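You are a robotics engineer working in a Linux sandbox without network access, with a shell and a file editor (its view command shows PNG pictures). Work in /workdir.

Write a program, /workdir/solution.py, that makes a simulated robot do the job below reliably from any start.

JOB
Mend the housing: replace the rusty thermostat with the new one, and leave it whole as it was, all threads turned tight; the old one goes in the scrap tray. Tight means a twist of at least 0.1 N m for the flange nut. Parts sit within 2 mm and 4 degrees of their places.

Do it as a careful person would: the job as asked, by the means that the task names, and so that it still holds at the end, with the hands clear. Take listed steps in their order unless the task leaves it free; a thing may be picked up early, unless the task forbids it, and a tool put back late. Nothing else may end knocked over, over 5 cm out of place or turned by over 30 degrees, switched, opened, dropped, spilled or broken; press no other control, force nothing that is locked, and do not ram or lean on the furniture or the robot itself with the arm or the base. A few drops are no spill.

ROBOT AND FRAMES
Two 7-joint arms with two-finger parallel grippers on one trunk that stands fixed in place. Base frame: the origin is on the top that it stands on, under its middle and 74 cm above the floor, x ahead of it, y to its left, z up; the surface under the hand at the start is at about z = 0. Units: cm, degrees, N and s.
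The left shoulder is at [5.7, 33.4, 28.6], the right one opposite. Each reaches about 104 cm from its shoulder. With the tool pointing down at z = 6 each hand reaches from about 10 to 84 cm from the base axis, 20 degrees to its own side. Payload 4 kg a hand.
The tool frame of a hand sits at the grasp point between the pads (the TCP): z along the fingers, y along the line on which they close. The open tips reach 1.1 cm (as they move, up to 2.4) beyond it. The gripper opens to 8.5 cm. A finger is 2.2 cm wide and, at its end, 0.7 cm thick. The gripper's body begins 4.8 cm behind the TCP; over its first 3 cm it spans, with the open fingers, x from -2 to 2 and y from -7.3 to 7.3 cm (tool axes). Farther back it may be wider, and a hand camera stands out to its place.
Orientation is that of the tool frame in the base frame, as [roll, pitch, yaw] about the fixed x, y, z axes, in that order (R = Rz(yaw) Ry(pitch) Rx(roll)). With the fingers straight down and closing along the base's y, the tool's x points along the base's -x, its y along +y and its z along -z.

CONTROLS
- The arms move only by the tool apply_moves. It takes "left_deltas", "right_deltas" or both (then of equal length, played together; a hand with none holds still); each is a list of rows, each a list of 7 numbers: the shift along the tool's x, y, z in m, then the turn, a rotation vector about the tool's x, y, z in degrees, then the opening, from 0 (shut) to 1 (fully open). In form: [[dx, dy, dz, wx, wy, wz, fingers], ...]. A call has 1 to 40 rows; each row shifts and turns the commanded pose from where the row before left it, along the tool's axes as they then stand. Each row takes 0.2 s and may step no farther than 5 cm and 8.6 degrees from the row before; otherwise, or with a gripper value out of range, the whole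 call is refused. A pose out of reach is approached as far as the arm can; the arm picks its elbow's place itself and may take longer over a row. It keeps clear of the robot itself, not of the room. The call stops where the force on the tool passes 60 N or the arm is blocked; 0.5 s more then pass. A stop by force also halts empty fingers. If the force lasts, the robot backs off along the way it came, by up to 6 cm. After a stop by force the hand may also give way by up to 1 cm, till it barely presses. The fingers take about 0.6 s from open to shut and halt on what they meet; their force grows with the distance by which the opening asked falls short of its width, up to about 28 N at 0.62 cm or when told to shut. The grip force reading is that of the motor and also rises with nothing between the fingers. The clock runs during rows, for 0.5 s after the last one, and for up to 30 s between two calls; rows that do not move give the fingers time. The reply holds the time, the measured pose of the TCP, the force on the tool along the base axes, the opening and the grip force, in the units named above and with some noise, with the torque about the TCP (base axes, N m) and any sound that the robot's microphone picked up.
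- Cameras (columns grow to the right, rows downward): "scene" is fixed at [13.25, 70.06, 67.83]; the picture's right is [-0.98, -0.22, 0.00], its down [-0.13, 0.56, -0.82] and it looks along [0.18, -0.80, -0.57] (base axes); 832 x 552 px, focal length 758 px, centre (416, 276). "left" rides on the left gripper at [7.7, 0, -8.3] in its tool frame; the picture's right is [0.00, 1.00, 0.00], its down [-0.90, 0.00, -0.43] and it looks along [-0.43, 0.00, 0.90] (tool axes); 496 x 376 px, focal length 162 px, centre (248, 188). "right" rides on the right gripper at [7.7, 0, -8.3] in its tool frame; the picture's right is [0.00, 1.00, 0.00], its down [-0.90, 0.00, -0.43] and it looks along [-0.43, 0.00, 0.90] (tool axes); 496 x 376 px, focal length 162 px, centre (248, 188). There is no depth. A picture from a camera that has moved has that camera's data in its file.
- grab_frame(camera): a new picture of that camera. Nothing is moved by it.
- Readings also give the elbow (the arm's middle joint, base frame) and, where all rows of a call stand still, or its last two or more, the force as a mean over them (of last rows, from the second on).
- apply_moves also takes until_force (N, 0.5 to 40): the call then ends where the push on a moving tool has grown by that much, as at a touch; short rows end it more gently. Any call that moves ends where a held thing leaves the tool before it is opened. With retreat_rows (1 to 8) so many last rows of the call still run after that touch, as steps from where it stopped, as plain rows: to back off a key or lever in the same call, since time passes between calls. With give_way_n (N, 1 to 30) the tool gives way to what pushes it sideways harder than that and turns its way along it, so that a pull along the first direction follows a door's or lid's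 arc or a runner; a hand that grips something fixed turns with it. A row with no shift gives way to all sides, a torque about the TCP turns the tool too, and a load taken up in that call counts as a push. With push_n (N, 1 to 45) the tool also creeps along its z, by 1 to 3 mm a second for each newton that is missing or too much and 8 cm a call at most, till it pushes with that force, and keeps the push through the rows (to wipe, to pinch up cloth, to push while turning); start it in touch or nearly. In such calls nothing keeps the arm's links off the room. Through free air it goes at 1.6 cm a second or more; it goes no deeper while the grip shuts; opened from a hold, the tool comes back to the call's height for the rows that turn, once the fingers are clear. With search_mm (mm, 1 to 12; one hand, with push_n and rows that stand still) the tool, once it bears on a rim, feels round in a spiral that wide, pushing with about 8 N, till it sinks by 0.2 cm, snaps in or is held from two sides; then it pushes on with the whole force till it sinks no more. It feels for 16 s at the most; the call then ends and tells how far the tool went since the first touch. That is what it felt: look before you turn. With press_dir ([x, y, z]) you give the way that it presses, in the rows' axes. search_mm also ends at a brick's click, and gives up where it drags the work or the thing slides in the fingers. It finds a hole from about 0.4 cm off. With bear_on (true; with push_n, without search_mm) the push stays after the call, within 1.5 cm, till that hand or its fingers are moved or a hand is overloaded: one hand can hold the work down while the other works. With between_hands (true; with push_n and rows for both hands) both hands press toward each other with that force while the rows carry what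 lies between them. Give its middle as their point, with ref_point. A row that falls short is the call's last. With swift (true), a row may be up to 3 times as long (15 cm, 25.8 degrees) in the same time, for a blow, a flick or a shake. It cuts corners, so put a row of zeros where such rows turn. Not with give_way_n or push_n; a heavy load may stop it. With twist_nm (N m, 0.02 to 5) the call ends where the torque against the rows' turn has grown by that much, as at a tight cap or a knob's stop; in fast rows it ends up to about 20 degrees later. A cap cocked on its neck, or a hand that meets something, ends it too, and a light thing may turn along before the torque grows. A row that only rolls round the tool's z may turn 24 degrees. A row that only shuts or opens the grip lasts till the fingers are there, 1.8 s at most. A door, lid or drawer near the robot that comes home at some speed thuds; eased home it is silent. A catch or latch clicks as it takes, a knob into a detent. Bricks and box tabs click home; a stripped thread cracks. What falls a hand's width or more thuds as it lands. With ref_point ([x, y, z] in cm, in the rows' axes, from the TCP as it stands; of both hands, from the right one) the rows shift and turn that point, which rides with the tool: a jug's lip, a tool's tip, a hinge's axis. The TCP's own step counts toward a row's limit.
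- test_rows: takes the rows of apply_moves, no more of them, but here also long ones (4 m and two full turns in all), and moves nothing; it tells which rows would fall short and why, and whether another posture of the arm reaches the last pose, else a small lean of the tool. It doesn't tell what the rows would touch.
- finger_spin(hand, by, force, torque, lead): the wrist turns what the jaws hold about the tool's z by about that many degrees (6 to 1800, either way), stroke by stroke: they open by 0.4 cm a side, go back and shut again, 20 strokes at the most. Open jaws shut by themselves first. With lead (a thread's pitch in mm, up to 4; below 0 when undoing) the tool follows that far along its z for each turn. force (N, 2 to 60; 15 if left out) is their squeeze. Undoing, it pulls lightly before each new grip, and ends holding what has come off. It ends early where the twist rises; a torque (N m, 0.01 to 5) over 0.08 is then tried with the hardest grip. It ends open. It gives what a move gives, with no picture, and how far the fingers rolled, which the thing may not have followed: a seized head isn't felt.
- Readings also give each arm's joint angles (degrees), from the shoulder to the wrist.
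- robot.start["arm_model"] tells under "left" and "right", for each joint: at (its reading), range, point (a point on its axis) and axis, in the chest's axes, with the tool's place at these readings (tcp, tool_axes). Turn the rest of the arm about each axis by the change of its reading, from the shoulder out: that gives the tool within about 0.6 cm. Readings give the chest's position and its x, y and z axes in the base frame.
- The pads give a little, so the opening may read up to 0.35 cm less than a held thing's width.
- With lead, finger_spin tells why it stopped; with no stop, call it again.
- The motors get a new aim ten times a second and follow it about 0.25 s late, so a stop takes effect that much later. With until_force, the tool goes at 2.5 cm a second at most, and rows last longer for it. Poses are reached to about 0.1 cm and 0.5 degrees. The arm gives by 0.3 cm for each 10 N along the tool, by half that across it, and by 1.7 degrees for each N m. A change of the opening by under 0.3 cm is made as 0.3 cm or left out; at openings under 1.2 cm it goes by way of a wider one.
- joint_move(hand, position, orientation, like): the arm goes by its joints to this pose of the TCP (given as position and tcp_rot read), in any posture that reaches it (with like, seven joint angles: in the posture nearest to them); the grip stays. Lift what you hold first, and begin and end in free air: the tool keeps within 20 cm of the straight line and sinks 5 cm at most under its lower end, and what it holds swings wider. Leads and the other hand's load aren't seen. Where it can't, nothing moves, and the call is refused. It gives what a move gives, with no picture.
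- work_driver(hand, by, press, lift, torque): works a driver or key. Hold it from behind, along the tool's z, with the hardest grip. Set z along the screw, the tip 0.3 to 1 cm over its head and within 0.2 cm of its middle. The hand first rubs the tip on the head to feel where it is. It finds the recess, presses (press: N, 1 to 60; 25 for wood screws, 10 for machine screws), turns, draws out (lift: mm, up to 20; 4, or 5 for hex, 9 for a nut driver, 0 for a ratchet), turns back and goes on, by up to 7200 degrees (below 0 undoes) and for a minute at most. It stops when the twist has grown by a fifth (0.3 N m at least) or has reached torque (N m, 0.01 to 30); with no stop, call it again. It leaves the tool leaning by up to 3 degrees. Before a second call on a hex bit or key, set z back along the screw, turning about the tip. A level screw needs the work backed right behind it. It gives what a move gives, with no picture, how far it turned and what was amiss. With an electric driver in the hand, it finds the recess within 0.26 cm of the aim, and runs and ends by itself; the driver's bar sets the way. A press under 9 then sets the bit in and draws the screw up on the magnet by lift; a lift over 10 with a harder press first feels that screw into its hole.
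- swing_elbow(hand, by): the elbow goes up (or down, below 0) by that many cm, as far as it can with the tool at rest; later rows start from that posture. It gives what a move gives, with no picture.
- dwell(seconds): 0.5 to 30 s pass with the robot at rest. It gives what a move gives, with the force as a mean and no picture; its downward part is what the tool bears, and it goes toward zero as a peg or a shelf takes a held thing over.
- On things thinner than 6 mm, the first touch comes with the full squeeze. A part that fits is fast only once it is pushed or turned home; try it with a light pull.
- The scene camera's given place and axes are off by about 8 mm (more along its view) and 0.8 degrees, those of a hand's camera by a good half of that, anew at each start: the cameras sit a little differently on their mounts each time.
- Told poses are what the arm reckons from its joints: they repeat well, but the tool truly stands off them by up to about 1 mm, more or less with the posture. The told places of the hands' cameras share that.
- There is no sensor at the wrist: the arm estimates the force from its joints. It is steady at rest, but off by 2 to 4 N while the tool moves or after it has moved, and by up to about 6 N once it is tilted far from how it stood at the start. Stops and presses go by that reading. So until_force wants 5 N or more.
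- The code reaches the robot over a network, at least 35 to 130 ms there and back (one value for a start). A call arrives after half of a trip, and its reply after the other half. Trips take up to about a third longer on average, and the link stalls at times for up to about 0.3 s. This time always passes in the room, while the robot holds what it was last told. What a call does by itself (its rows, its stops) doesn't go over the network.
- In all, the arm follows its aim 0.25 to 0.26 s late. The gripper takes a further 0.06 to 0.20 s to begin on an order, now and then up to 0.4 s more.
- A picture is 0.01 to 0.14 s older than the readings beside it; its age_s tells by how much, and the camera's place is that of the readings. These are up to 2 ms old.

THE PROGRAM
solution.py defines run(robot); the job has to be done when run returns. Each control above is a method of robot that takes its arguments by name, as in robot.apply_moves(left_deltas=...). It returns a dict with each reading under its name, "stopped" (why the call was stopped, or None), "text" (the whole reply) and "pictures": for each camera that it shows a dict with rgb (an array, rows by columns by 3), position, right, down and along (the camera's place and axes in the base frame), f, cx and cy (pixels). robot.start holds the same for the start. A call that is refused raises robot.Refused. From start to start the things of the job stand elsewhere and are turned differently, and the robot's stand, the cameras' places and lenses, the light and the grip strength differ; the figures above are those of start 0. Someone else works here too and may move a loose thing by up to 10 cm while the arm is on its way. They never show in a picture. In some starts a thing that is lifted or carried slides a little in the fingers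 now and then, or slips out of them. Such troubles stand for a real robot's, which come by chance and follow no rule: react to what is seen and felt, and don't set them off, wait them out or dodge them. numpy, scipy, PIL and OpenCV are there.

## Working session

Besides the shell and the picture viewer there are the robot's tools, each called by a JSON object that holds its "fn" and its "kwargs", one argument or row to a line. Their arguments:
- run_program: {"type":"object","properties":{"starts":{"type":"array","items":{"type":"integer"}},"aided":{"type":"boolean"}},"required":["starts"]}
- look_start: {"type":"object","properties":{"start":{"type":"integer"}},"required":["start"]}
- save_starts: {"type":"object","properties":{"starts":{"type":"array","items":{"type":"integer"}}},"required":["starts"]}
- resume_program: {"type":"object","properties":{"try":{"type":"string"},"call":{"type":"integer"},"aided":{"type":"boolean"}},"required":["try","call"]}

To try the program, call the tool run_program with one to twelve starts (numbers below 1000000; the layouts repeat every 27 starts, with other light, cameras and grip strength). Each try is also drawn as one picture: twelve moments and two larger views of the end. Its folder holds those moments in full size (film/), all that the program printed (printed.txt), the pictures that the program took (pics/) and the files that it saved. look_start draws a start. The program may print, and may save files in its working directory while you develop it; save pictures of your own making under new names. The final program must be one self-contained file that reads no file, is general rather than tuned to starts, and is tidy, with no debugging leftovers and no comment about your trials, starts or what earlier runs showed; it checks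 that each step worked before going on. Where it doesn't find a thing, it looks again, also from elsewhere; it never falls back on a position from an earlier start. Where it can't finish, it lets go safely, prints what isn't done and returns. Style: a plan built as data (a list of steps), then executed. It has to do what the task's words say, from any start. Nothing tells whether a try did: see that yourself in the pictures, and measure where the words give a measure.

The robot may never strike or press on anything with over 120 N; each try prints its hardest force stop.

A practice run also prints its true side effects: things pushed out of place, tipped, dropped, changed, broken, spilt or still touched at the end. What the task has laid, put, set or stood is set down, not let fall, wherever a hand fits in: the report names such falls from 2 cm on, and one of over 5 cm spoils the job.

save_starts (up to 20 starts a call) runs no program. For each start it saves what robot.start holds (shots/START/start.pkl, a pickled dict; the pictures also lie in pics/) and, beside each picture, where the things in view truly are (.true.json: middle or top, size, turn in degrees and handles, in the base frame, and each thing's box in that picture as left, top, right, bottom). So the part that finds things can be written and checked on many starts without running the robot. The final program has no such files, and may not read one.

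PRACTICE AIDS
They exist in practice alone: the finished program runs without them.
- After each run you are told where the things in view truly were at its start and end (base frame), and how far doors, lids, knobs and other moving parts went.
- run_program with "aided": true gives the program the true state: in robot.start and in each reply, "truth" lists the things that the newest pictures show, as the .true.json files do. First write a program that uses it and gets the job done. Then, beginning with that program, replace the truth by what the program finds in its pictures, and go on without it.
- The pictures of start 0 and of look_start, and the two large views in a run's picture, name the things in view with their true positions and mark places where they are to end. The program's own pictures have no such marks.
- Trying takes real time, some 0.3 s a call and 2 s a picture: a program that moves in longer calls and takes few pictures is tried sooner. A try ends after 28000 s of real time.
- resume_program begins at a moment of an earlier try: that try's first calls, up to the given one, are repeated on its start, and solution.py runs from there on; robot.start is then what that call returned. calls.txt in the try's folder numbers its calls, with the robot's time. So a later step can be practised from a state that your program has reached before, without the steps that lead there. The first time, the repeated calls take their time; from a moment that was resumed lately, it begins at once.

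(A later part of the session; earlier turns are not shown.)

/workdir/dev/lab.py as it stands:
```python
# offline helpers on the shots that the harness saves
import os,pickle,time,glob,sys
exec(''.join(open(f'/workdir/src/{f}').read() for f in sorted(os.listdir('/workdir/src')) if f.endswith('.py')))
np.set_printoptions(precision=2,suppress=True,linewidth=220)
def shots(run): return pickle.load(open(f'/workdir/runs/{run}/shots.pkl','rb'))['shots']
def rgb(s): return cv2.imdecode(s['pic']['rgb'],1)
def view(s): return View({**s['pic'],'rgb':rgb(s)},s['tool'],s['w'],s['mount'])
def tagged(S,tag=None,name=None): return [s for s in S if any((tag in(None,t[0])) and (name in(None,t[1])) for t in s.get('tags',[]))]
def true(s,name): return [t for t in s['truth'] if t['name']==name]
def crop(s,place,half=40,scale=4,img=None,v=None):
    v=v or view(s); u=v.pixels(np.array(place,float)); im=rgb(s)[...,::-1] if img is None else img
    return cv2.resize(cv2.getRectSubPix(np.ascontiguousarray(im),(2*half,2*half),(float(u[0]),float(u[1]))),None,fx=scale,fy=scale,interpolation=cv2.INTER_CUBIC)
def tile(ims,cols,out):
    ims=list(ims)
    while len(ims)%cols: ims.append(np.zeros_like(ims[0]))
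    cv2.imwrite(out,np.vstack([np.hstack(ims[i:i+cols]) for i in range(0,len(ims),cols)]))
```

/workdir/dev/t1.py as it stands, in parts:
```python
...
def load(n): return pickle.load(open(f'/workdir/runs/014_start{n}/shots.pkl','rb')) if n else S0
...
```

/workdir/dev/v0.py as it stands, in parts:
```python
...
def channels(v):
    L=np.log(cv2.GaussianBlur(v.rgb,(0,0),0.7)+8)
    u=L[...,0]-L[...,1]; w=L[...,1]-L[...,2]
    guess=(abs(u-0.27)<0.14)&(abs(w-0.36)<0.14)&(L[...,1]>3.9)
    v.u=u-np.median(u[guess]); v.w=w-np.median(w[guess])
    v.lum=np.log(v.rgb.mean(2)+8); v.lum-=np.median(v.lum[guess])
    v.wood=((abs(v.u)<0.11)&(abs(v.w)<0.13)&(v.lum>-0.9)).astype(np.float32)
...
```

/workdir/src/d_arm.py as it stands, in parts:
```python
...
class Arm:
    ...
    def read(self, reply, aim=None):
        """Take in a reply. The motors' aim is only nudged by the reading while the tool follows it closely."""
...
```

{"fn": "run_program", "kwargs": {
  "starts": [39,40,41,42,43,44,45,46,47,48,49,50],
  "aided": true
}}

```text
start 39: the program ran to its end; ended at 615 s after 151 calls; force stops 0; side effects: ts old is still touched; picture: runs/019_start39/film.png
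truly, at the start (base frame, cm): new thermostat middle [24.2, 10.9, 2.3], turned -38.0 degrees; water outlet middle [34.8, 11.0, 11.5], turned -90.0 degrees; flange nut middle [36.0, 15.8, 10.5], turned -90.0 degrees; flange nut middle [36.0, 6.2, 10.5], turned -90.0 degrees; scrap tray top [39.7, -16.0, 0.4], turned -58.0 degrees; scrap tray middle [39.7, -16.0, 1.5], turned -58.0 degrees
truly, at the end (base frame, cm): new thermostat middle [24.1, 10.9, 2.3], turned -38.0 degrees; water outlet middle [24.8, 7.1, 3.7], turned -96.0 degrees; flange nut middle [25.8, 25.2, 0.8], turned 124.0 degrees; flange nut middle [44.9, 6.3, 0.8], turned -115.0 degrees; rusty thermostat middle [36.0, 11.0, 11.7], turned -89.0 degrees; scrap tray top [39.7, -16.0, 0.4], turned -58.0 degrees; leaflet middle [63.3, 5.2, 13.3], turned -86.0 degrees; scrap tray middle [39.7, -16.0, 1.5], turned -58.0 degrees
^^^^^^^^^^^^^^^^^^^^^^^^^^^^^^^
  File "solution.py", line 1228, in _dropping_go
    arm.read(arm.robot.apply_moves(**{f"{arm.side}_deltas": np.c_[changes[:, :3, 3] / 100, turn_of(changes[:, :3, :3]), opening].tolist()}))
             ~~~~~~~~~~~~~~~~~~~~~^^^^^^^^^^^^^^^^^^^^^^^^^^^^^^^^^^^^^^^^^^^^^^^^^^^^^^^^^^^^^^^^^^^^^^^^^^^^^^^^^^^^^^^^^^^^^^^^^^^^^^^^^
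  File "solution.py", line 1071, in call
    reply = getattr(self._robot, name)(**kw)
           ~~~~~~~~~~~~^^
Refused: row 5 steps farther than a row can; nothing moved

end 614.5 s, 150 calls, 43 pictures, cpu 9

start 40: the program ran to its end; ended at 573 s after 120 calls; force stops 0; side effects: ts outlet is still touched; picture: runs/019_start40/film.png
truly, at the start (base frame, cm): new thermostat middle [11.6, 13.3, 2.3], turned -141.0 degrees; water outlet middle [34.8, 6.0, 11.5], turned -90.0 degrees; flange nut middle [36.0, 10.8, 10.5], turned -90.0 degrees; flange nut middle [36.0, 1.2, 10.5], turned -90.0 degrees; scrap tray top [21.3, -10.7, 0.4], turned -103.0 degrees; scrap tray middle [21.3, -10.7, 1.5], turned -103.0 degrees; leaflet middle [66.1, 15.8, 13.3], turned -98.0 degrees
truly, at the end (base frame, cm): new thermostat middle [11.6, 13.3, 2.3], turned -141.0 degrees; water outlet middle [34.8, 6.0, 16.0], turned -90.0 degrees; flange nut middle [39.1, 19.4, 0.6], turned -108.0 degrees; flange nut middle [45.7, 3.7, 0.6], turned 39.0 degrees; rusty thermostat middle [36.0, 6.0, 7.0], turned -90.0 degrees; scrap tray top [21.3, -10.7, 0.4], turned -103.0 degrees; scrap tray middle [21.3, -10.7, 1.5], turned -103.0 degrees; leaflet middle [66.1, 15.8, 13.3], turned -98.0 degrees
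^^^^^^^^^^^^^^^^^^^^^^^^^^^^^^^
  File "solution.py", line 1228, in _dropping_go
    arm.read(arm.robot.apply_moves(**{f"{arm.side}_deltas": np.c_[changes[:, :3, 3] / 100, turn_of(changes[:, :3, :3]), opening].tolist()}))
             ~~~~~~~~~~~~~~~~~~~~~^^^^^^^^^^^^^^^^^^^^^^^^^^^^^^^^^^^^^^^^^^^^^^^^^^^^^^^^^^^^^^^^^^^^^^^^^^^^^^^^^^^^^^^^^^^^^^^^^^^^^^^^^
  File "solution.py", line 1071, in call
    reply = getattr(self._robot, name)(**kw)
           ~~~~~~~~~~~~^^
Refused: row 6 steps farther than a row can; nothing moved

end 572.7 s, 119 calls, 35 pictures, cpu 7

start 41: the program ran to its end; ended at 716 s after 195 calls; force stops 0; side effects: none; picture: runs/019_start41/film.png
truly, at the start (base frame, cm): new thermostat middle [26.1, 28.1, 2.3], turned 94.0 degrees; water outlet middle [34.8, 16.0, 11.5], turned -90.0 degrees; flange nut middle [36.0, 20.8, 10.5], turned -90.0 degrees; flange nut middle [36.0, 11.2, 10.5], turned -90.0 degrees; scrap tray top [30.7, -6.1, 0.4], turned -69.0 degrees; leaflet middle [54.3, 6.9, 13.3], turned -99.0 degrees; scrap tray middle [30.7, -6.1, 1.5], turned -69.0 degrees
truly, at the end (base frame, cm): new thermostat middle [23.9, 21.9, 2.4], turned 85.0 degrees; water outlet middle [48.4, 28.0, 3.0], turned -32.0 degrees; flange nut middle [38.5, 26.5, 0.9], turned -79.0 degrees; flange nut middle [14.9, 0.1, 0.8], turned 158.0 degrees; rusty thermostat middle [36.0, 16.0, 7.0], turned -86.0 degrees; scrap tray top [30.7, -6.1, 0.4], turned -69.0 degrees
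end 715.5 s, 195 calls, 57 pictures, cpu 11

start 42: the program ran to its end; ended at 688 s after 190 calls; force stops 0; side effects: none; picture: runs/019_start42/film.png
truly, at the start (base frame, cm): new thermostat middle [31.9, 33.1, 2.3], turned 15.0 degrees; water outlet middle [34.8, 16.0, 11.5], turned -90.0 degrees; flange nut middle [36.0, 20.8, 10.5], turned -90.0 degrees; flange nut middle [36.0, 11.2, 10.5], turned -90.0 degrees; scrap tray top [38.6, -9.6, 0.4], turned -62.0 degrees; scrap tray middle [38.6, -9.6, 1.5], turned -62.0 degrees; leaflet middle [63.6, 5.3, 13.3], turned -91.0 degrees
truly, at the end (base frame, cm): new thermostat middle [39.0, 43.5, 2.4], turned 20.0 degrees; water outlet middle [27.1, 6.2, 4.3], turned -102.0 degrees; flange nut middle [41.4, 20.3, 1.2], turned -66.0 degrees; flange nut middle [47.6, 11.1, 0.6], turned -75.0 degrees; rusty thermostat middle [50.9, -10.2, 2.4], turned -172.0 degrees; scrap tray top [38.6, -9.6, 0.4], turned -62.0 degrees
end 687.6 s, 190 calls, 57 pictures, cpu 10

start 43: the program ran to its end; ended at 722 s after 195 calls; force stops 0; side effects: none; picture: runs/019_start43/film.png
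truly, at the start (base frame, cm): new thermostat middle [39.9, 27.7, 2.3], turned -159.0 degrees; water outlet middle [34.8, 16.0, 11.5], turned -90.0 degrees; flange nut middle [36.0, 20.8, 10.5], turned -90.0 degrees; flange nut middle [36.0, 11.2, 10.5], turned -90.0 degrees; scrap tray top [39.4, -6.7, 0.4], turned -90.0 degrees; scrap tray middle [39.4, -6.7, 1.5], turned -90.0 degrees; leaflet middle [60.4, 27.3, 13.3], turned -83.0 degrees
truly, at the end (base frame, cm): new thermostat middle [46.8, 23.4, 2.4], turned 85.0 degrees; water outlet middle [26.7, 13.2, 4.3], turned -84.0 degrees; flange nut middle [20.6, 21.0, 0.8], turned 109.0 degrees; rusty thermostat middle [40.4, 2.1, 2.5], turned -92.0 degrees; scrap tray top [39.4, -6.8, 0.4], turned -91.0 degrees
end 721.5 s, 195 calls, 54 pictures, cpu 11

start 44: the program ran to its end; ended at 675 s after 187 calls; force stops 0; side effects: ts old was dropped, not set down; picture: runs/019_start44/film.png
truly, at the start (base frame, cm): new thermostat middle [20.8, 2.6, 2.3], turned -99.0 degrees; water outlet middle [34.8, 6.0, 11.5], turned -90.0 degrees; flange nut middle [36.0, 10.8, 10.5], turned -90.0 degrees; flange nut middle [36.0, 1.2, 10.5], turned -90.0 degrees; scrap tray top [34.0, -14.6, 0.4], turned -117.0 degrees; leaflet middle [57.4, 16.0, 13.3], turned -91.0 degrees; scrap tray middle [34.0, -14.6, 1.5], turned -117.0 degrees
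truly, at the end (base frame, cm): new thermostat middle [23.2, 2.4, 2.3], turned -96.0 degrees; water outlet middle [16.4, -16.3, 2.7], turned -45.0 degrees; flange nut middle [46.9, 17.7, 0.6], turned 33.0 degrees; flange nut middle [24.5, -3.6, 0.6], turned -52.0 degrees; rusty thermostat middle [46.0, -3.1, 2.4], turned 86.0 degrees; scrap tray top [34.0, -14.6, 0.4], turned -117.0 degrees
end 675.0 s, 187 calls, 54 pictures, cpu 10

start 45: the program ran to its end; ended at 590 s after 119 calls; force stops 0; side effects: ts outlet is still touched; picture: runs/019_start45/film.png
truly, at the start (base frame, cm): new thermostat middle [28.4, 41.7, 2.3], turned -122.0 degrees; water outlet middle [29.8, 16.0, 11.5], turned -90.0 degrees; flange nut middle [31.0, 20.8, 10.5], turned -90.0 degrees; flange nut middle [31.0, 11.2, 10.5], turned -90.0 degrees; scrap tray top [11.4, 18.7, 0.4], turned 81.0 degrees; leaflet middle [53.9, 28.7, 13.3], turned -106.0 degrees
truly, at the end (base frame, cm): new thermostat middle [28.4, 41.7, 2.3], turned -122.0 degrees; water outlet middle [29.8, 15.9, 15.9], turned -90.0 degrees; flange nut middle [34.5, 30.7, 0.8], turned 139.0 degrees; flange nut middle [36.6, 3.9, 0.6], turned -111.0 degrees; rusty thermostat middle [31.0, 16.0, 7.0], turned -90.0 degrees; scrap tray top [11.4, 18.7, 0.4], turned 81.0 degrees; scrap tray middle [11.4, 18.7, 1.5], turned 81.0 degrees; leaflet middle [54.3, 32.1, 13.3], turned -106.0 degrees
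^^^^^^^^^^^^^^^^^^^^^^^^^^^^^^^
  File "solution.py", line 1228, in _dropping_go
    arm.read(arm.robot.apply_moves(**{f"{arm.side}_deltas": np.c_[changes[:, :3, 3] / 100, turn_of(changes[:, :3, :3]), opening].tolist()}))
             ~~~~~~~~~~~~~~~~~~~~~^^^^^^^^^^^^^^^^^^^^^^^^^^^^^^^^^^^^^^^^^^^^^^^^^^^^^^^^^^^^^^^^^^^^^^^^^^^^^^^^^^^^^^^^^^^^^^^^^^^^^^^^^
  File "solution.py", line 1071, in call
    reply = getattr(self._robot, name)(**kw)
           ~~~~~~~~~~~~^^
Refused: row 9 steps farther than a row can; nothing moved

end 590.1 s, 118 calls, 35 pictures, cpu 7

start 46: the program ran to its end; ended at 621 s after 147 calls; force stops 0; side effects: ts old is still touched; picture: runs/019_start46/film.png
truly, at the start (base frame, cm): new thermostat middle [39.3, 20.1, 2.3], turned -49.0 degrees; water outlet middle [29.8, 6.0, 11.5], turned -90.0 degrees; flange nut middle [31.0, 10.8, 10.5], turned -90.0 degrees; flange nut middle [31.0, 1.2, 10.5], turned -90.0 degrees; scrap tray top [21.7, -13.2, 0.4], turned -57.0 degrees; leaflet middle [60.2, 0.0, 13.3], turned -81.0 degrees; scrap tray middle [21.7, -13.2, 1.5], turned -57.0 degrees
truly, at the end (base frame, cm): new thermostat middle [39.3, 20.1, 2.3], turned -49.0 degrees; water outlet middle [16.4, 24.5, 4.0], turned -67.0 degrees; flange nut middle [12.8, 8.4, 0.8], turned -107.0 degrees; flange nut middle [34.0, 2.6, 5.2], turned 172.0 degrees; rusty thermostat middle [31.0, 5.9, 11.7], turned -90.0 degrees; scrap tray top [21.7, -13.2, 0.4], turned -57.0 degrees; scrap tray middle [21.7, -13.2, 1.5], turned -57.0 degrees; leaflet middle [60.2, 0.0, 13.3], turned -81.0 degrees; thread seal bottle middle [69.0, -48.5, 8.7], turned -81.0 degrees
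^^^^^^^^^^^^^^^^^^^^^^^^^^^^^^^
  File "solution.py", line 1228, in _dropping_go
    arm.read(arm.robot.apply_moves(**{f"{arm.side}_deltas": np.c_[changes[:, :3, 3] / 100, turn_of(changes[:, :3, :3]), opening].tolist()}))
             ~~~~~~~~~~~~~~~~~~~~~^^^^^^^^^^^^^^^^^^^^^^^^^^^^^^^^^^^^^^^^^^^^^^^^^^^^^^^^^^^^^^^^^^^^^^^^^^^^^^^^^^^^^^^^^^^^^^^^^^^^^^^^^
  File "solution.py", line 1071, in call
    reply = getattr(self._robot, name)(**kw)
           ~~~~~~~~~~~~^^
Refused: row 6 steps farther than a row can; nothing moved

end 620.5 s, 146 calls, 41 pictures, cpu 9

start 47: the program ran to its end; ended at 577 s after 123 calls; force stops 0; side effects: ts outlet is still touched; picture: runs/019_start47/film.png
truly, at the start (base frame, cm): new thermostat middle [15.7, 14.8, 2.3], turned -160.0 degrees; water outlet middle [34.8, 1.0, 11.5], turned -90.0 degrees; flange nut middle [36.0, 5.8, 10.5], turned -90.0 degrees; flange nut middle [36.0, -3.8, 10.5], turned -90.0 degrees; scrap tray top [40.6, -18.2, 0.4], turned -60.0 degrees; scrap tray middle [40.6, -18.2, 1.5], turned -60.0 degrees
truly, at the end (base frame, cm): new thermostat middle [15.7, 14.8, 2.3], turned -160.0 degrees; water outlet middle [34.8, 0.9, 16.0], turned -90.0 degrees; flange nut middle [38.3, 12.3, 0.6], turned -94.0 degrees; flange nut middle [45.6, -3.5, 0.6], turned -68.0 degrees; rusty thermostat middle [36.0, 1.0, 7.0], turned -90.0 degrees; scrap tray top [40.6, -18.2, 0.4], turned -60.0 degrees; scrap tray middle [40.6, -18.2, 1.5], turned -60.0 degrees; leaflet middle [64.8, -0.7, 13.3], turned -82.0 degrees
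^^^^^^^^^^^^^^^^^^^^^^^^^^^^^^^
  File "solution.py", line 1228, in _dropping_go
    arm.read(arm.robot.apply_moves(**{f"{arm.side}_deltas": np.c_[changes[:, :3, 3] / 100, turn_of(changes[:, :3, :3]), opening].tolist()}))
             ~~~~~~~~~~~~~~~~~~~~~^^^^^^^^^^^^^^^^^^^^^^^^^^^^^^^^^^^^^^^^^^^^^^^^^^^^^^^^^^^^^^^^^^^^^^^^^^^^^^^^^^^^^^^^^^^^^^^^^^^^^^^^^
  File "solution.py", line 1071, in call
    reply = getattr(self._robot, name)(**kw)
           ~~~~~~~~~~~~^^
Refused: row 6 steps farther than a row can; nothing moved

end 576.7 s, 122 calls, 37 pictures, cpu 8

start 48: the program ran to its end; ended at 615 s after 149 calls; force stops 0; side effects: ts old is still touched; picture: runs/019_start48/film.png
truly, at the start (base frame, cm): new thermostat middle [33.9, 37.2, 2.3], turned 31.0 degrees; water outlet middle [34.8, 16.0, 11.5], turned -90.0 degrees; flange nut middle [36.0, 20.8, 10.5], turned -90.0 degrees; flange nut middle [36.0, 11.2, 10.5], turned -90.0 degrees; scrap tray top [27.4, -0.8, 0.4], turned -101.0 degrees; scrap tray middle [27.4, -0.8, 1.5], turned -101.0 degrees; leaflet middle [63.4, 7.3, 13.3], turned -87.0 degrees
truly, at the end (base frame, cm): new thermostat middle [33.9, 37.2, 2.3], turned 31.0 degrees; water outlet middle [41.9, 2.6, 4.0], turned -128.0 degrees; flange nut middle [48.6, 32.6, 0.8], turned 73.0 degrees; rusty thermostat middle [36.0, 16.0, 11.7], turned -90.0 degrees; scrap tray top [27.4, -0.8, 0.4], turned -101.0 degrees; scrap tray middle [27.4, -0.8, 1.5], turned -101.0 degrees; leaflet middle [63.4, 7.3, 13.3], turned -87.0 degrees
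^^^^^^^^^^^^^^^^^^^^^^^^^^^^^^^
  File "solution.py", line 1228, in _dropping_go
    arm.read(arm.robot.apply_moves(**{f"{arm.side}_deltas": np.c_[changes[:, :3, 3] / 100, turn_of(changes[:, :3, :3]), opening].tolist()}))
             ~~~~~~~~~~~~~~~~~~~~~^^^^^^^^^^^^^^^^^^^^^^^^^^^^^^^^^^^^^^^^^^^^^^^^^^^^^^^^^^^^^^^^^^^^^^^^^^^^^^^^^^^^^^^^^^^^^^^^^^^^^^^^^
  File "solution.py", line 1071, in call
    reply = getattr(self._robot, name)(**kw)
           ~~~~~~~~~~~~^^
Refused: row 6 steps farther than a row can; nothing moved

end 615.2 s, 148 calls, 44 pictures, cpu 9

start 49: the program ran to its end; ended at 690 s after 189 calls; force stops 0; side effects: none; picture: runs/019_start49/film.png
truly, at the start (base frame, cm): new thermostat middle [24.1, 3.0, 2.3], turned -51.0 degrees; water outlet middle [34.8, 1.0, 11.5], turned -90.0 degrees; flange nut middle [36.0, 5.8, 10.5], turned -90.0 degrees; flange nut middle [36.0, -3.8, 10.5], turned -90.0 degrees; scrap tray top [20.6, -14.1, 0.4], turned -54.0 degrees; leaflet middle [59.9, -12.1, 13.3], turned -98.0 degrees; scrap tray middle [20.6, -14.1, 1.5], turned -54.0 degrees
truly, at the end (base frame, cm): new thermostat middle [24.5, -1.4, 2.1], turned -109.0 degrees; water outlet middle [46.5, 5.2, 3.0], turned -83.0 degrees; flange nut middle [40.1, 13.0, 0.8], turned 27.0 degrees; flange nut middle [48.1, -2.4, 0.6], turned 107.0 degrees; rusty thermostat middle [27.3, -8.9, 2.3], turned -106.0 degrees; scrap tray top [20.6, -14.1, 0.4], turned -54.0 degrees
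end 690.1 s, 189 calls, 57 pictures, cpu 10

start 50: the program ran to its end; ended at 667 s after 183 calls; force stops 0; side effects: none; picture: runs/019_start50/film.png
truly, at the start (base frame, cm): new thermostat middle [20.6, 5.3, 2.3], turned 137.0 degrees; water outlet middle [34.8, 1.0, 11.5], turned -90.0 degrees; flange nut middle [36.0, 5.8, 10.5], turned -90.0 degrees; flange nut middle [36.0, -3.8, 10.5], turned -90.0 degrees; scrap tray top [39.1, -25.4, 0.4], turned -126.0 degrees; scrap tray middle [39.1, -25.4, 1.5], turned -126.0 degrees; leaflet middle [62.0, 13.2, 13.3], turned -105.0 degrees
truly, at the end (base frame, cm): new thermostat middle [18.4, 11.3, 2.3], turned -133.0 degrees; water outlet middle [13.1, 3.2, 3.0], turned -116.0 degrees; flange nut middle [41.3, 27.7, 0.6], turned -70.0 degrees; flange nut middle [32.2, -12.3, 0.6], turned -139.0 degrees; rusty thermostat middle [40.6, -12.0, 2.3], turned -111.0 degrees; scrap tray top [39.1, -25.4, 0.4], turned -126.0 degrees
end 667.0 s, 183 calls, 53 pictures, cpu 10
```

```bash
cd /workdir && ls -la --time-style=full-iso runs/019_start50/log.txt | cut -c30-; grep -H 'DROPPED\|LANDED' runs/019_*/log.txt | sed "s/runs.019_start//; s/.log.txt: *[0-9.]* #[0-9]*//; s/\[{'name': '[a-z ]*', 'centre'://; s/'size': \[[^]]*\], //; s/}\]//; s/'//g" | awk '/DROPPED/{sub(/.*DROPPED [a-z ]*/,""); d=$0; next}{print $0, " from", d; d=""}' | sort -k3,4 -s | cut -c1-170; grep -H TROUBLE runs/019_*/log.txt | cut -c1-130; python3 - <<'E'
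import pickle
S=pickle.load(open('/workdir/runs/019_start45/shots.pkl','rb'))['shots']
last=None
for s in S:
    t=[t['centre'] for t in s['truth'] if t['name']=='leaflet']
    if t and t!=last: print(s['call'],s['side'],s['tool'][:3,3].round(1),t); last=t
E
```

```text
3 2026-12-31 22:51:35.448881539 +0000 runs/019_start50/log.txt
39 LANDED first nut  [25.8, 25.2, 0.8], yaw: 124.0, tilt: 103, foot_top_z: [-0.5, 2.0]  from [39.32 14.43 11.55]
40 LANDED first nut  [39.1, 19.4, 0.6], yaw: -108.0, tilt: 0, foot_top_z: [0.0, 1.1]  from [38.9  21.51  1.27]
41 LANDED first nut  [38.5, 26.5, 0.9], yaw: -79.0, tilt: 36, foot_top_z: [-0.1, 2.0]  from [39.44 24.82  7.59]
42 LANDED first nut  [41.4, 20.3, 1.2], yaw: -66.0, tilt: 0, foot_top_z: [0.6, 1.7]  from [43.77 20.58  6.2 ]
43 LANDED first nut  [20.6, 21.0, 0.8], yaw: 109.0, tilt: 103, foot_top_z: [-0.5, 2.0]  from [27.85 21.16 11.33]
44 LANDED first nut  [46.9, 17.7, 0.6], yaw: 33.0, tilt: 0, foot_top_z: [0.0, 1.1]  from [37.28 13.77 11.72]
45 LANDED first nut  [34.5, 30.7, 0.8], yaw: 139.0, tilt: 103, foot_top_z: [-0.5, 2.0]  from [38.2  28.55  2.26]
46 LANDED first nut  [12.8, 8.4, 0.8], yaw: -107.0, tilt: 103, foot_top_z: [-0.5, 2.0]  from [23.98 11.31 12.15]
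47 LANDED first nut  [38.3, 12.3, 0.6], yaw: -94.0, tilt: 0, foot_top_z: [0.0, 1.1]  from [38.48 14.27  3.66]
48 LANDED first nut  [48.6, 32.6, 0.8], yaw: 73.0, tilt: 103, foot_top_z: [-0.5, 2.0]  from [38.54 23.14 11.03]
49 LANDED first nut  [40.1, 13.0, 0.8], yaw: 27.0, tilt: 103, foot_top_z: [-0.5, 2.0]  from [39.86 10.42  5.16]
50 LANDED first nut  [41.3, 27.7, 0.6], yaw: -70.0, tilt: 0, foot_top_z: [0.0, 1.1]  from [39.88 10.31  6.64]
41 LANDED new thermostat  [23.9, 21.9, 2.4], yaw: 85.0, tilt: 66, foot_top_z: [-2.0, 6.8]  from [32.61 21.01  9.53]
42 LANDED new thermostat  [39.0, 43.5, 2.4], yaw: 20.0, tilt: 66, foot_top_z: [-1.7, 6.5]  from [35.95 21.52 11.9 ]
43 LANDED new thermostat  [46.8, 23.4, 2.4], yaw: 85.0, tilt: 66, foot_top_z: [-1.8, 6.6]  from [37.26 19.47 11.93]
44 LANDED new thermostat  [23.2, 2.4, 2.3], yaw: -96.0, tilt: 0, foot_top_z: [0.0, 4.6]  from [26.75  3.1   1.62]
49 LANDED new thermostat  [24.5, -1.4, 2.1], yaw: -109.0, tilt: 139, foot_top_z: [-1.4, 5.6]  from [35.96  0.98  8.66]
50 LANDED new thermostat  [18.4, 11.3, 2.3], yaw: -133.0, tilt: 0, foot_top_z: [0.0, 4.6]  from 
50 LANDED outlet  [13.1, 3.2, 3.0], yaw: -116.0, tilt: 112, foot_top_z: [-4.4, 10.5]  from [30.56 -3.17  9.31]
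44 LANDED outlet  [16.4, -16.3, 2.7], yaw: -45.0, tilt: 135, foot_top_z: [-5.4, 10.8]  from [27.09 -4.26  1.77]
46 LANDED outlet  [18.7, 16.6, 4.0], yaw: -61.0, tilt: 0, foot_top_z: [0.0, 8.1]  from [19.87 19.85  1.18]
39 LANDED outlet  [24.8, 7.1, 3.7], yaw: -96.0, tilt: 66, foot_top_z: [-3.8, 11.1]  from [26.06  3.88  4.96]
43 LANDED outlet  [26.7, 13.2, 4.3], yaw: -84.0, tilt: 7, foot_top_z: [-0.4, 8.9]  from [23.96 12.15  1.21]
42 LANDED outlet  [27.1, 6.2, 4.3], yaw: -102.0, tilt: 7, foot_top_z: [-0.5, 9.1]  from [26.06  6.75  1.64]
48 LANDED outlet  [41.9, 2.6, 4.0], yaw: -128.0, tilt: 0, foot_top_z: [0.0, 8.1]  from [42.38 -0.72  2.02]
49 LANDED outlet  [46.5, 5.2, 3.0], yaw: -83.0, tilt: 119, foot_top_z: [-4.9, 10.9]  from [43.04  7.75  7.02]
41 LANDED outlet  [48.4, 28.0, 3.0], yaw: -32.0, tilt: 112, foot_top_z: [-4.4, 10.5]  from [40.37 25.14  8.66]
41 LANDED rusty thermostat  [36.0, 16.0, 7.0], yaw: -86.0, tilt: 0, foot_top_z: [4.7, 9.3]  from 
42 LANDED rusty thermostat  [50.9, -10.2, 2.4], yaw: -172.0, tilt: 66, foot_top_z: [-1.0, 5.8]  from [39.24  3.37  4.48]
43 LANDED rusty thermostat  [40.4, 2.1, 2.5], yaw: -92.0, tilt: 10, foot_top_z: [-0.2, 5.3]  from [39.53 -3.27  4.33]
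44 LANDED rusty thermostat  [46.0, -3.1, 2.4], yaw: 86.0, tilt: 67, foot_top_z: [-2.0, 6.8]  from [36.43 -2.27 11.9 ]
49 LANDED rusty thermostat  [27.3, -8.9, 2.3], yaw: -106.0, tilt: 0, foot_top_z: [0.0, 4.6]  from [ 23.69 -11.82   4.17]
50 LANDED rusty thermostat  [40.6, -12.0, 2.3], yaw: -111.0, tilt: 0, foot_top_z: [0.0, 4.6]  from [ 40.21 -16.99   4.21]
39 LANDED second nut  [44.9, 6.3, 0.8], yaw: -115.0, tilt: 103, foot_top_z: [-0.5, 2.0]  from [43.21  5.96  6.44]
40 LANDED second nut  [45.7, 3.7, 0.6], yaw: 39.0, tilt: 0, foot_top_z: [0.0, 1.1]  from [42.48  2.12  6.28]
41 LANDED second nut  [14.9, 0.1, 0.8], yaw: 158.0, tilt: 103, foot_top_z: [-0.2, 1.7]  from [33.1   9.65 11.61]
42 LANDED second nut  [47.6, 11.1, 0.6], yaw: -75.0, tilt: 0, foot_top_z: [0.0, 1.1]  from [43.26 10.66  6.88]
43 LANDED second nut  [7.3, 7.6, 0.8], yaw: -120.0, tilt: 103, foot_top_z: [-0.5, 2.0]  from [29.86 11.55 13.91]
44 LANDED second nut  [28.5, -2.9, 0.8], yaw: -96.0, tilt: 103, foot_top_z: [-0.5, 2.0]  from [28.44 -4.01  6.84]
45 LANDED second nut  [36.6, 3.9, 0.6], yaw: -111.0, tilt: 0, foot_top_z: [0.0, 1.1]  from [37.51  2.38  2.65]
46 LANDED second nut  [34.0, 2.6, 5.2], yaw: 172.0, tilt: 103, foot_top_z: [4.2, 6.1]  from [34.18  1.48 11.79]
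47 LANDED second nut  [45.6, -3.5, 0.6], yaw: -68.0, tilt: 180, foot_top_z: [0.0, 1.1]  from [44.81 -4.21  5.71]
48 LANDED second nut  [41.2, 4.5, 0.8], yaw: -80.0, tilt: 103, foot_top_z: [-0.2, 1.7]  from [38.03  7.15  8.41]
49 LANDED second nut  [48.1, -2.4, 0.6], yaw: 107.0, tilt: 0, foot_top_z: [0.0, 1.1]  from [41.95 -2.24  9.03]
50 LANDED second nut  [32.2, -12.3, 0.6], yaw: -139.0, tilt: 0, foot_top_z: [0.0, 1.1]  from [ 31.78 -13.68   2.03]
runs/019_start39/log.txt:  591.5 #136 TROUBLE the right hand has no free way [('new thermostat', [24.1, 10.9, 2.3], 0), ('water ou
runs/019_start41/log.txt:  562.8 #102 TROUBLE the left hand has no free way [('new thermostat', [26.1, 28.1, 2.3], 0), ('water out
runs/019_start41/log.txt:  634.5 #149 TROUBLE the rusty thermostat slipped out [('new thermostat', [26.1, 28.1, 2.3], 0), ('water 
runs/019_start41/log.txt:  698.2 #187 TROUBLE the right hand has no free way [('new thermostat', [23.9, 21.9, 2.4], 66), ('water o
runs/019_start43/log.txt:  336.4 #76 TROUBLE the right hand has no free way [('new thermostat', [39.9, 27.7, 2.3], 0), ('water out
runs/019_start43/log.txt:  580.9 #105 TROUBLE the right hand has no free way [('new thermostat', [39.9, 27.7, 2.3], 0), ('water ou
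runs/019_start43/log.txt:  580.9 #105 TROUBLE the right hand has no free way [('new thermostat', [39.9, 27.7, 2.3], 0), ('water ou
runs/019_start44/log.txt:  581.1 #126 TROUBLE the left hand has no free way [('new thermostat', [20.8, 2.6, 2.3], 0), ('water outl
runs/019_start44/log.txt:  589.1 #131 TROUBLE the left hand has no free way [('new thermostat', [20.8, 2.6, 2.3], 0), ('water outl
runs/019_start44/log.txt:  650.0 #176 TROUBLE the left hand has no free way [('new thermostat', [23.2, 2.4, 2.3], 0), ('water outl
runs/019_start46/log.txt:  318.9 #75 TROUBLE the right hand has no free way [('new thermostat', [39.3, 20.1, 2.3], 0), ('water out
runs/019_start46/log.txt:  587.9 #128 TROUBLE the right hand has no free way [('new thermostat', [39.3, 20.1, 2.3], 0), ('water ou
runs/019_start46/log.txt:  587.9 #128 TROUBLE the right hand has no free way [('new thermostat', [39.3, 20.1, 2.3], 0), ('water ou
runs/019_start50/log.txt:  575.3 #127 TROUBLE the left hand has no free way [('new thermostat', [18.4, 11.3, 2.3], 0), ('water out
runs/019_start50/log.txt:  583.2 #132 TROUBLE the left hand has no free way [('new thermostat', [18.4, 11.3, 2.3], 0), ('water out
runs/019_start50/log.txt:  641.2 #168 TROUBLE the new thermostat isn't where it was [('new thermostat', [18.4, 11.3, 2.3], 0), ('w
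runs/019_start50/log.txt:  655.9 #178 TROUBLE the right hand has no free way [('new thermostat', [18.4, 11.3, 2.3], 0), ('water ou
runs/019_start50/log.txt:  655.9 #178 TROUBLE the right hand has no free way [('new thermostat', [18.4, 11.3, 2.3], 0), ('water ou
5 right [ 36. -27.  34.] [[53.9, 28.7, 13.3]]
105 left [46.5  7.2 13.5] [[54.9, 29.7, 13.3]]
107 left [33.4 13.9 16. ] [[54.3, 32.1, 13.3]]
```

```bash
cd /workdir && cat > dev/a1.py <<'E'
exec(open('/workdir/dev/lab.py').read())
ims=[]
for run,name in (('019_start39','first nut'),('019_start44','second nut'),('019_start47','second nut'),('019_start46','second nut'),('019_start49','first nut'),('019_start48','first nut')):
    L=tagged(shots(run),'round',name)
    for s in (L+L)[:4]:
        c=[t[2] for t in s['tags'] if t[0]=='round'][0]; v=view(s)
        ims.append(crop(s,c,16,6,v=v))
        ims.append(crop(s,c,16,6,img=(np.dstack([v.channels['foreign'],v.channels['brass'],v.channels['brass']])*255).astype(np.uint8),v=v))
tile(ims,8,'dev/out/a1.png')
E
python3 dev/a1.py
```

```text
(no output)
```

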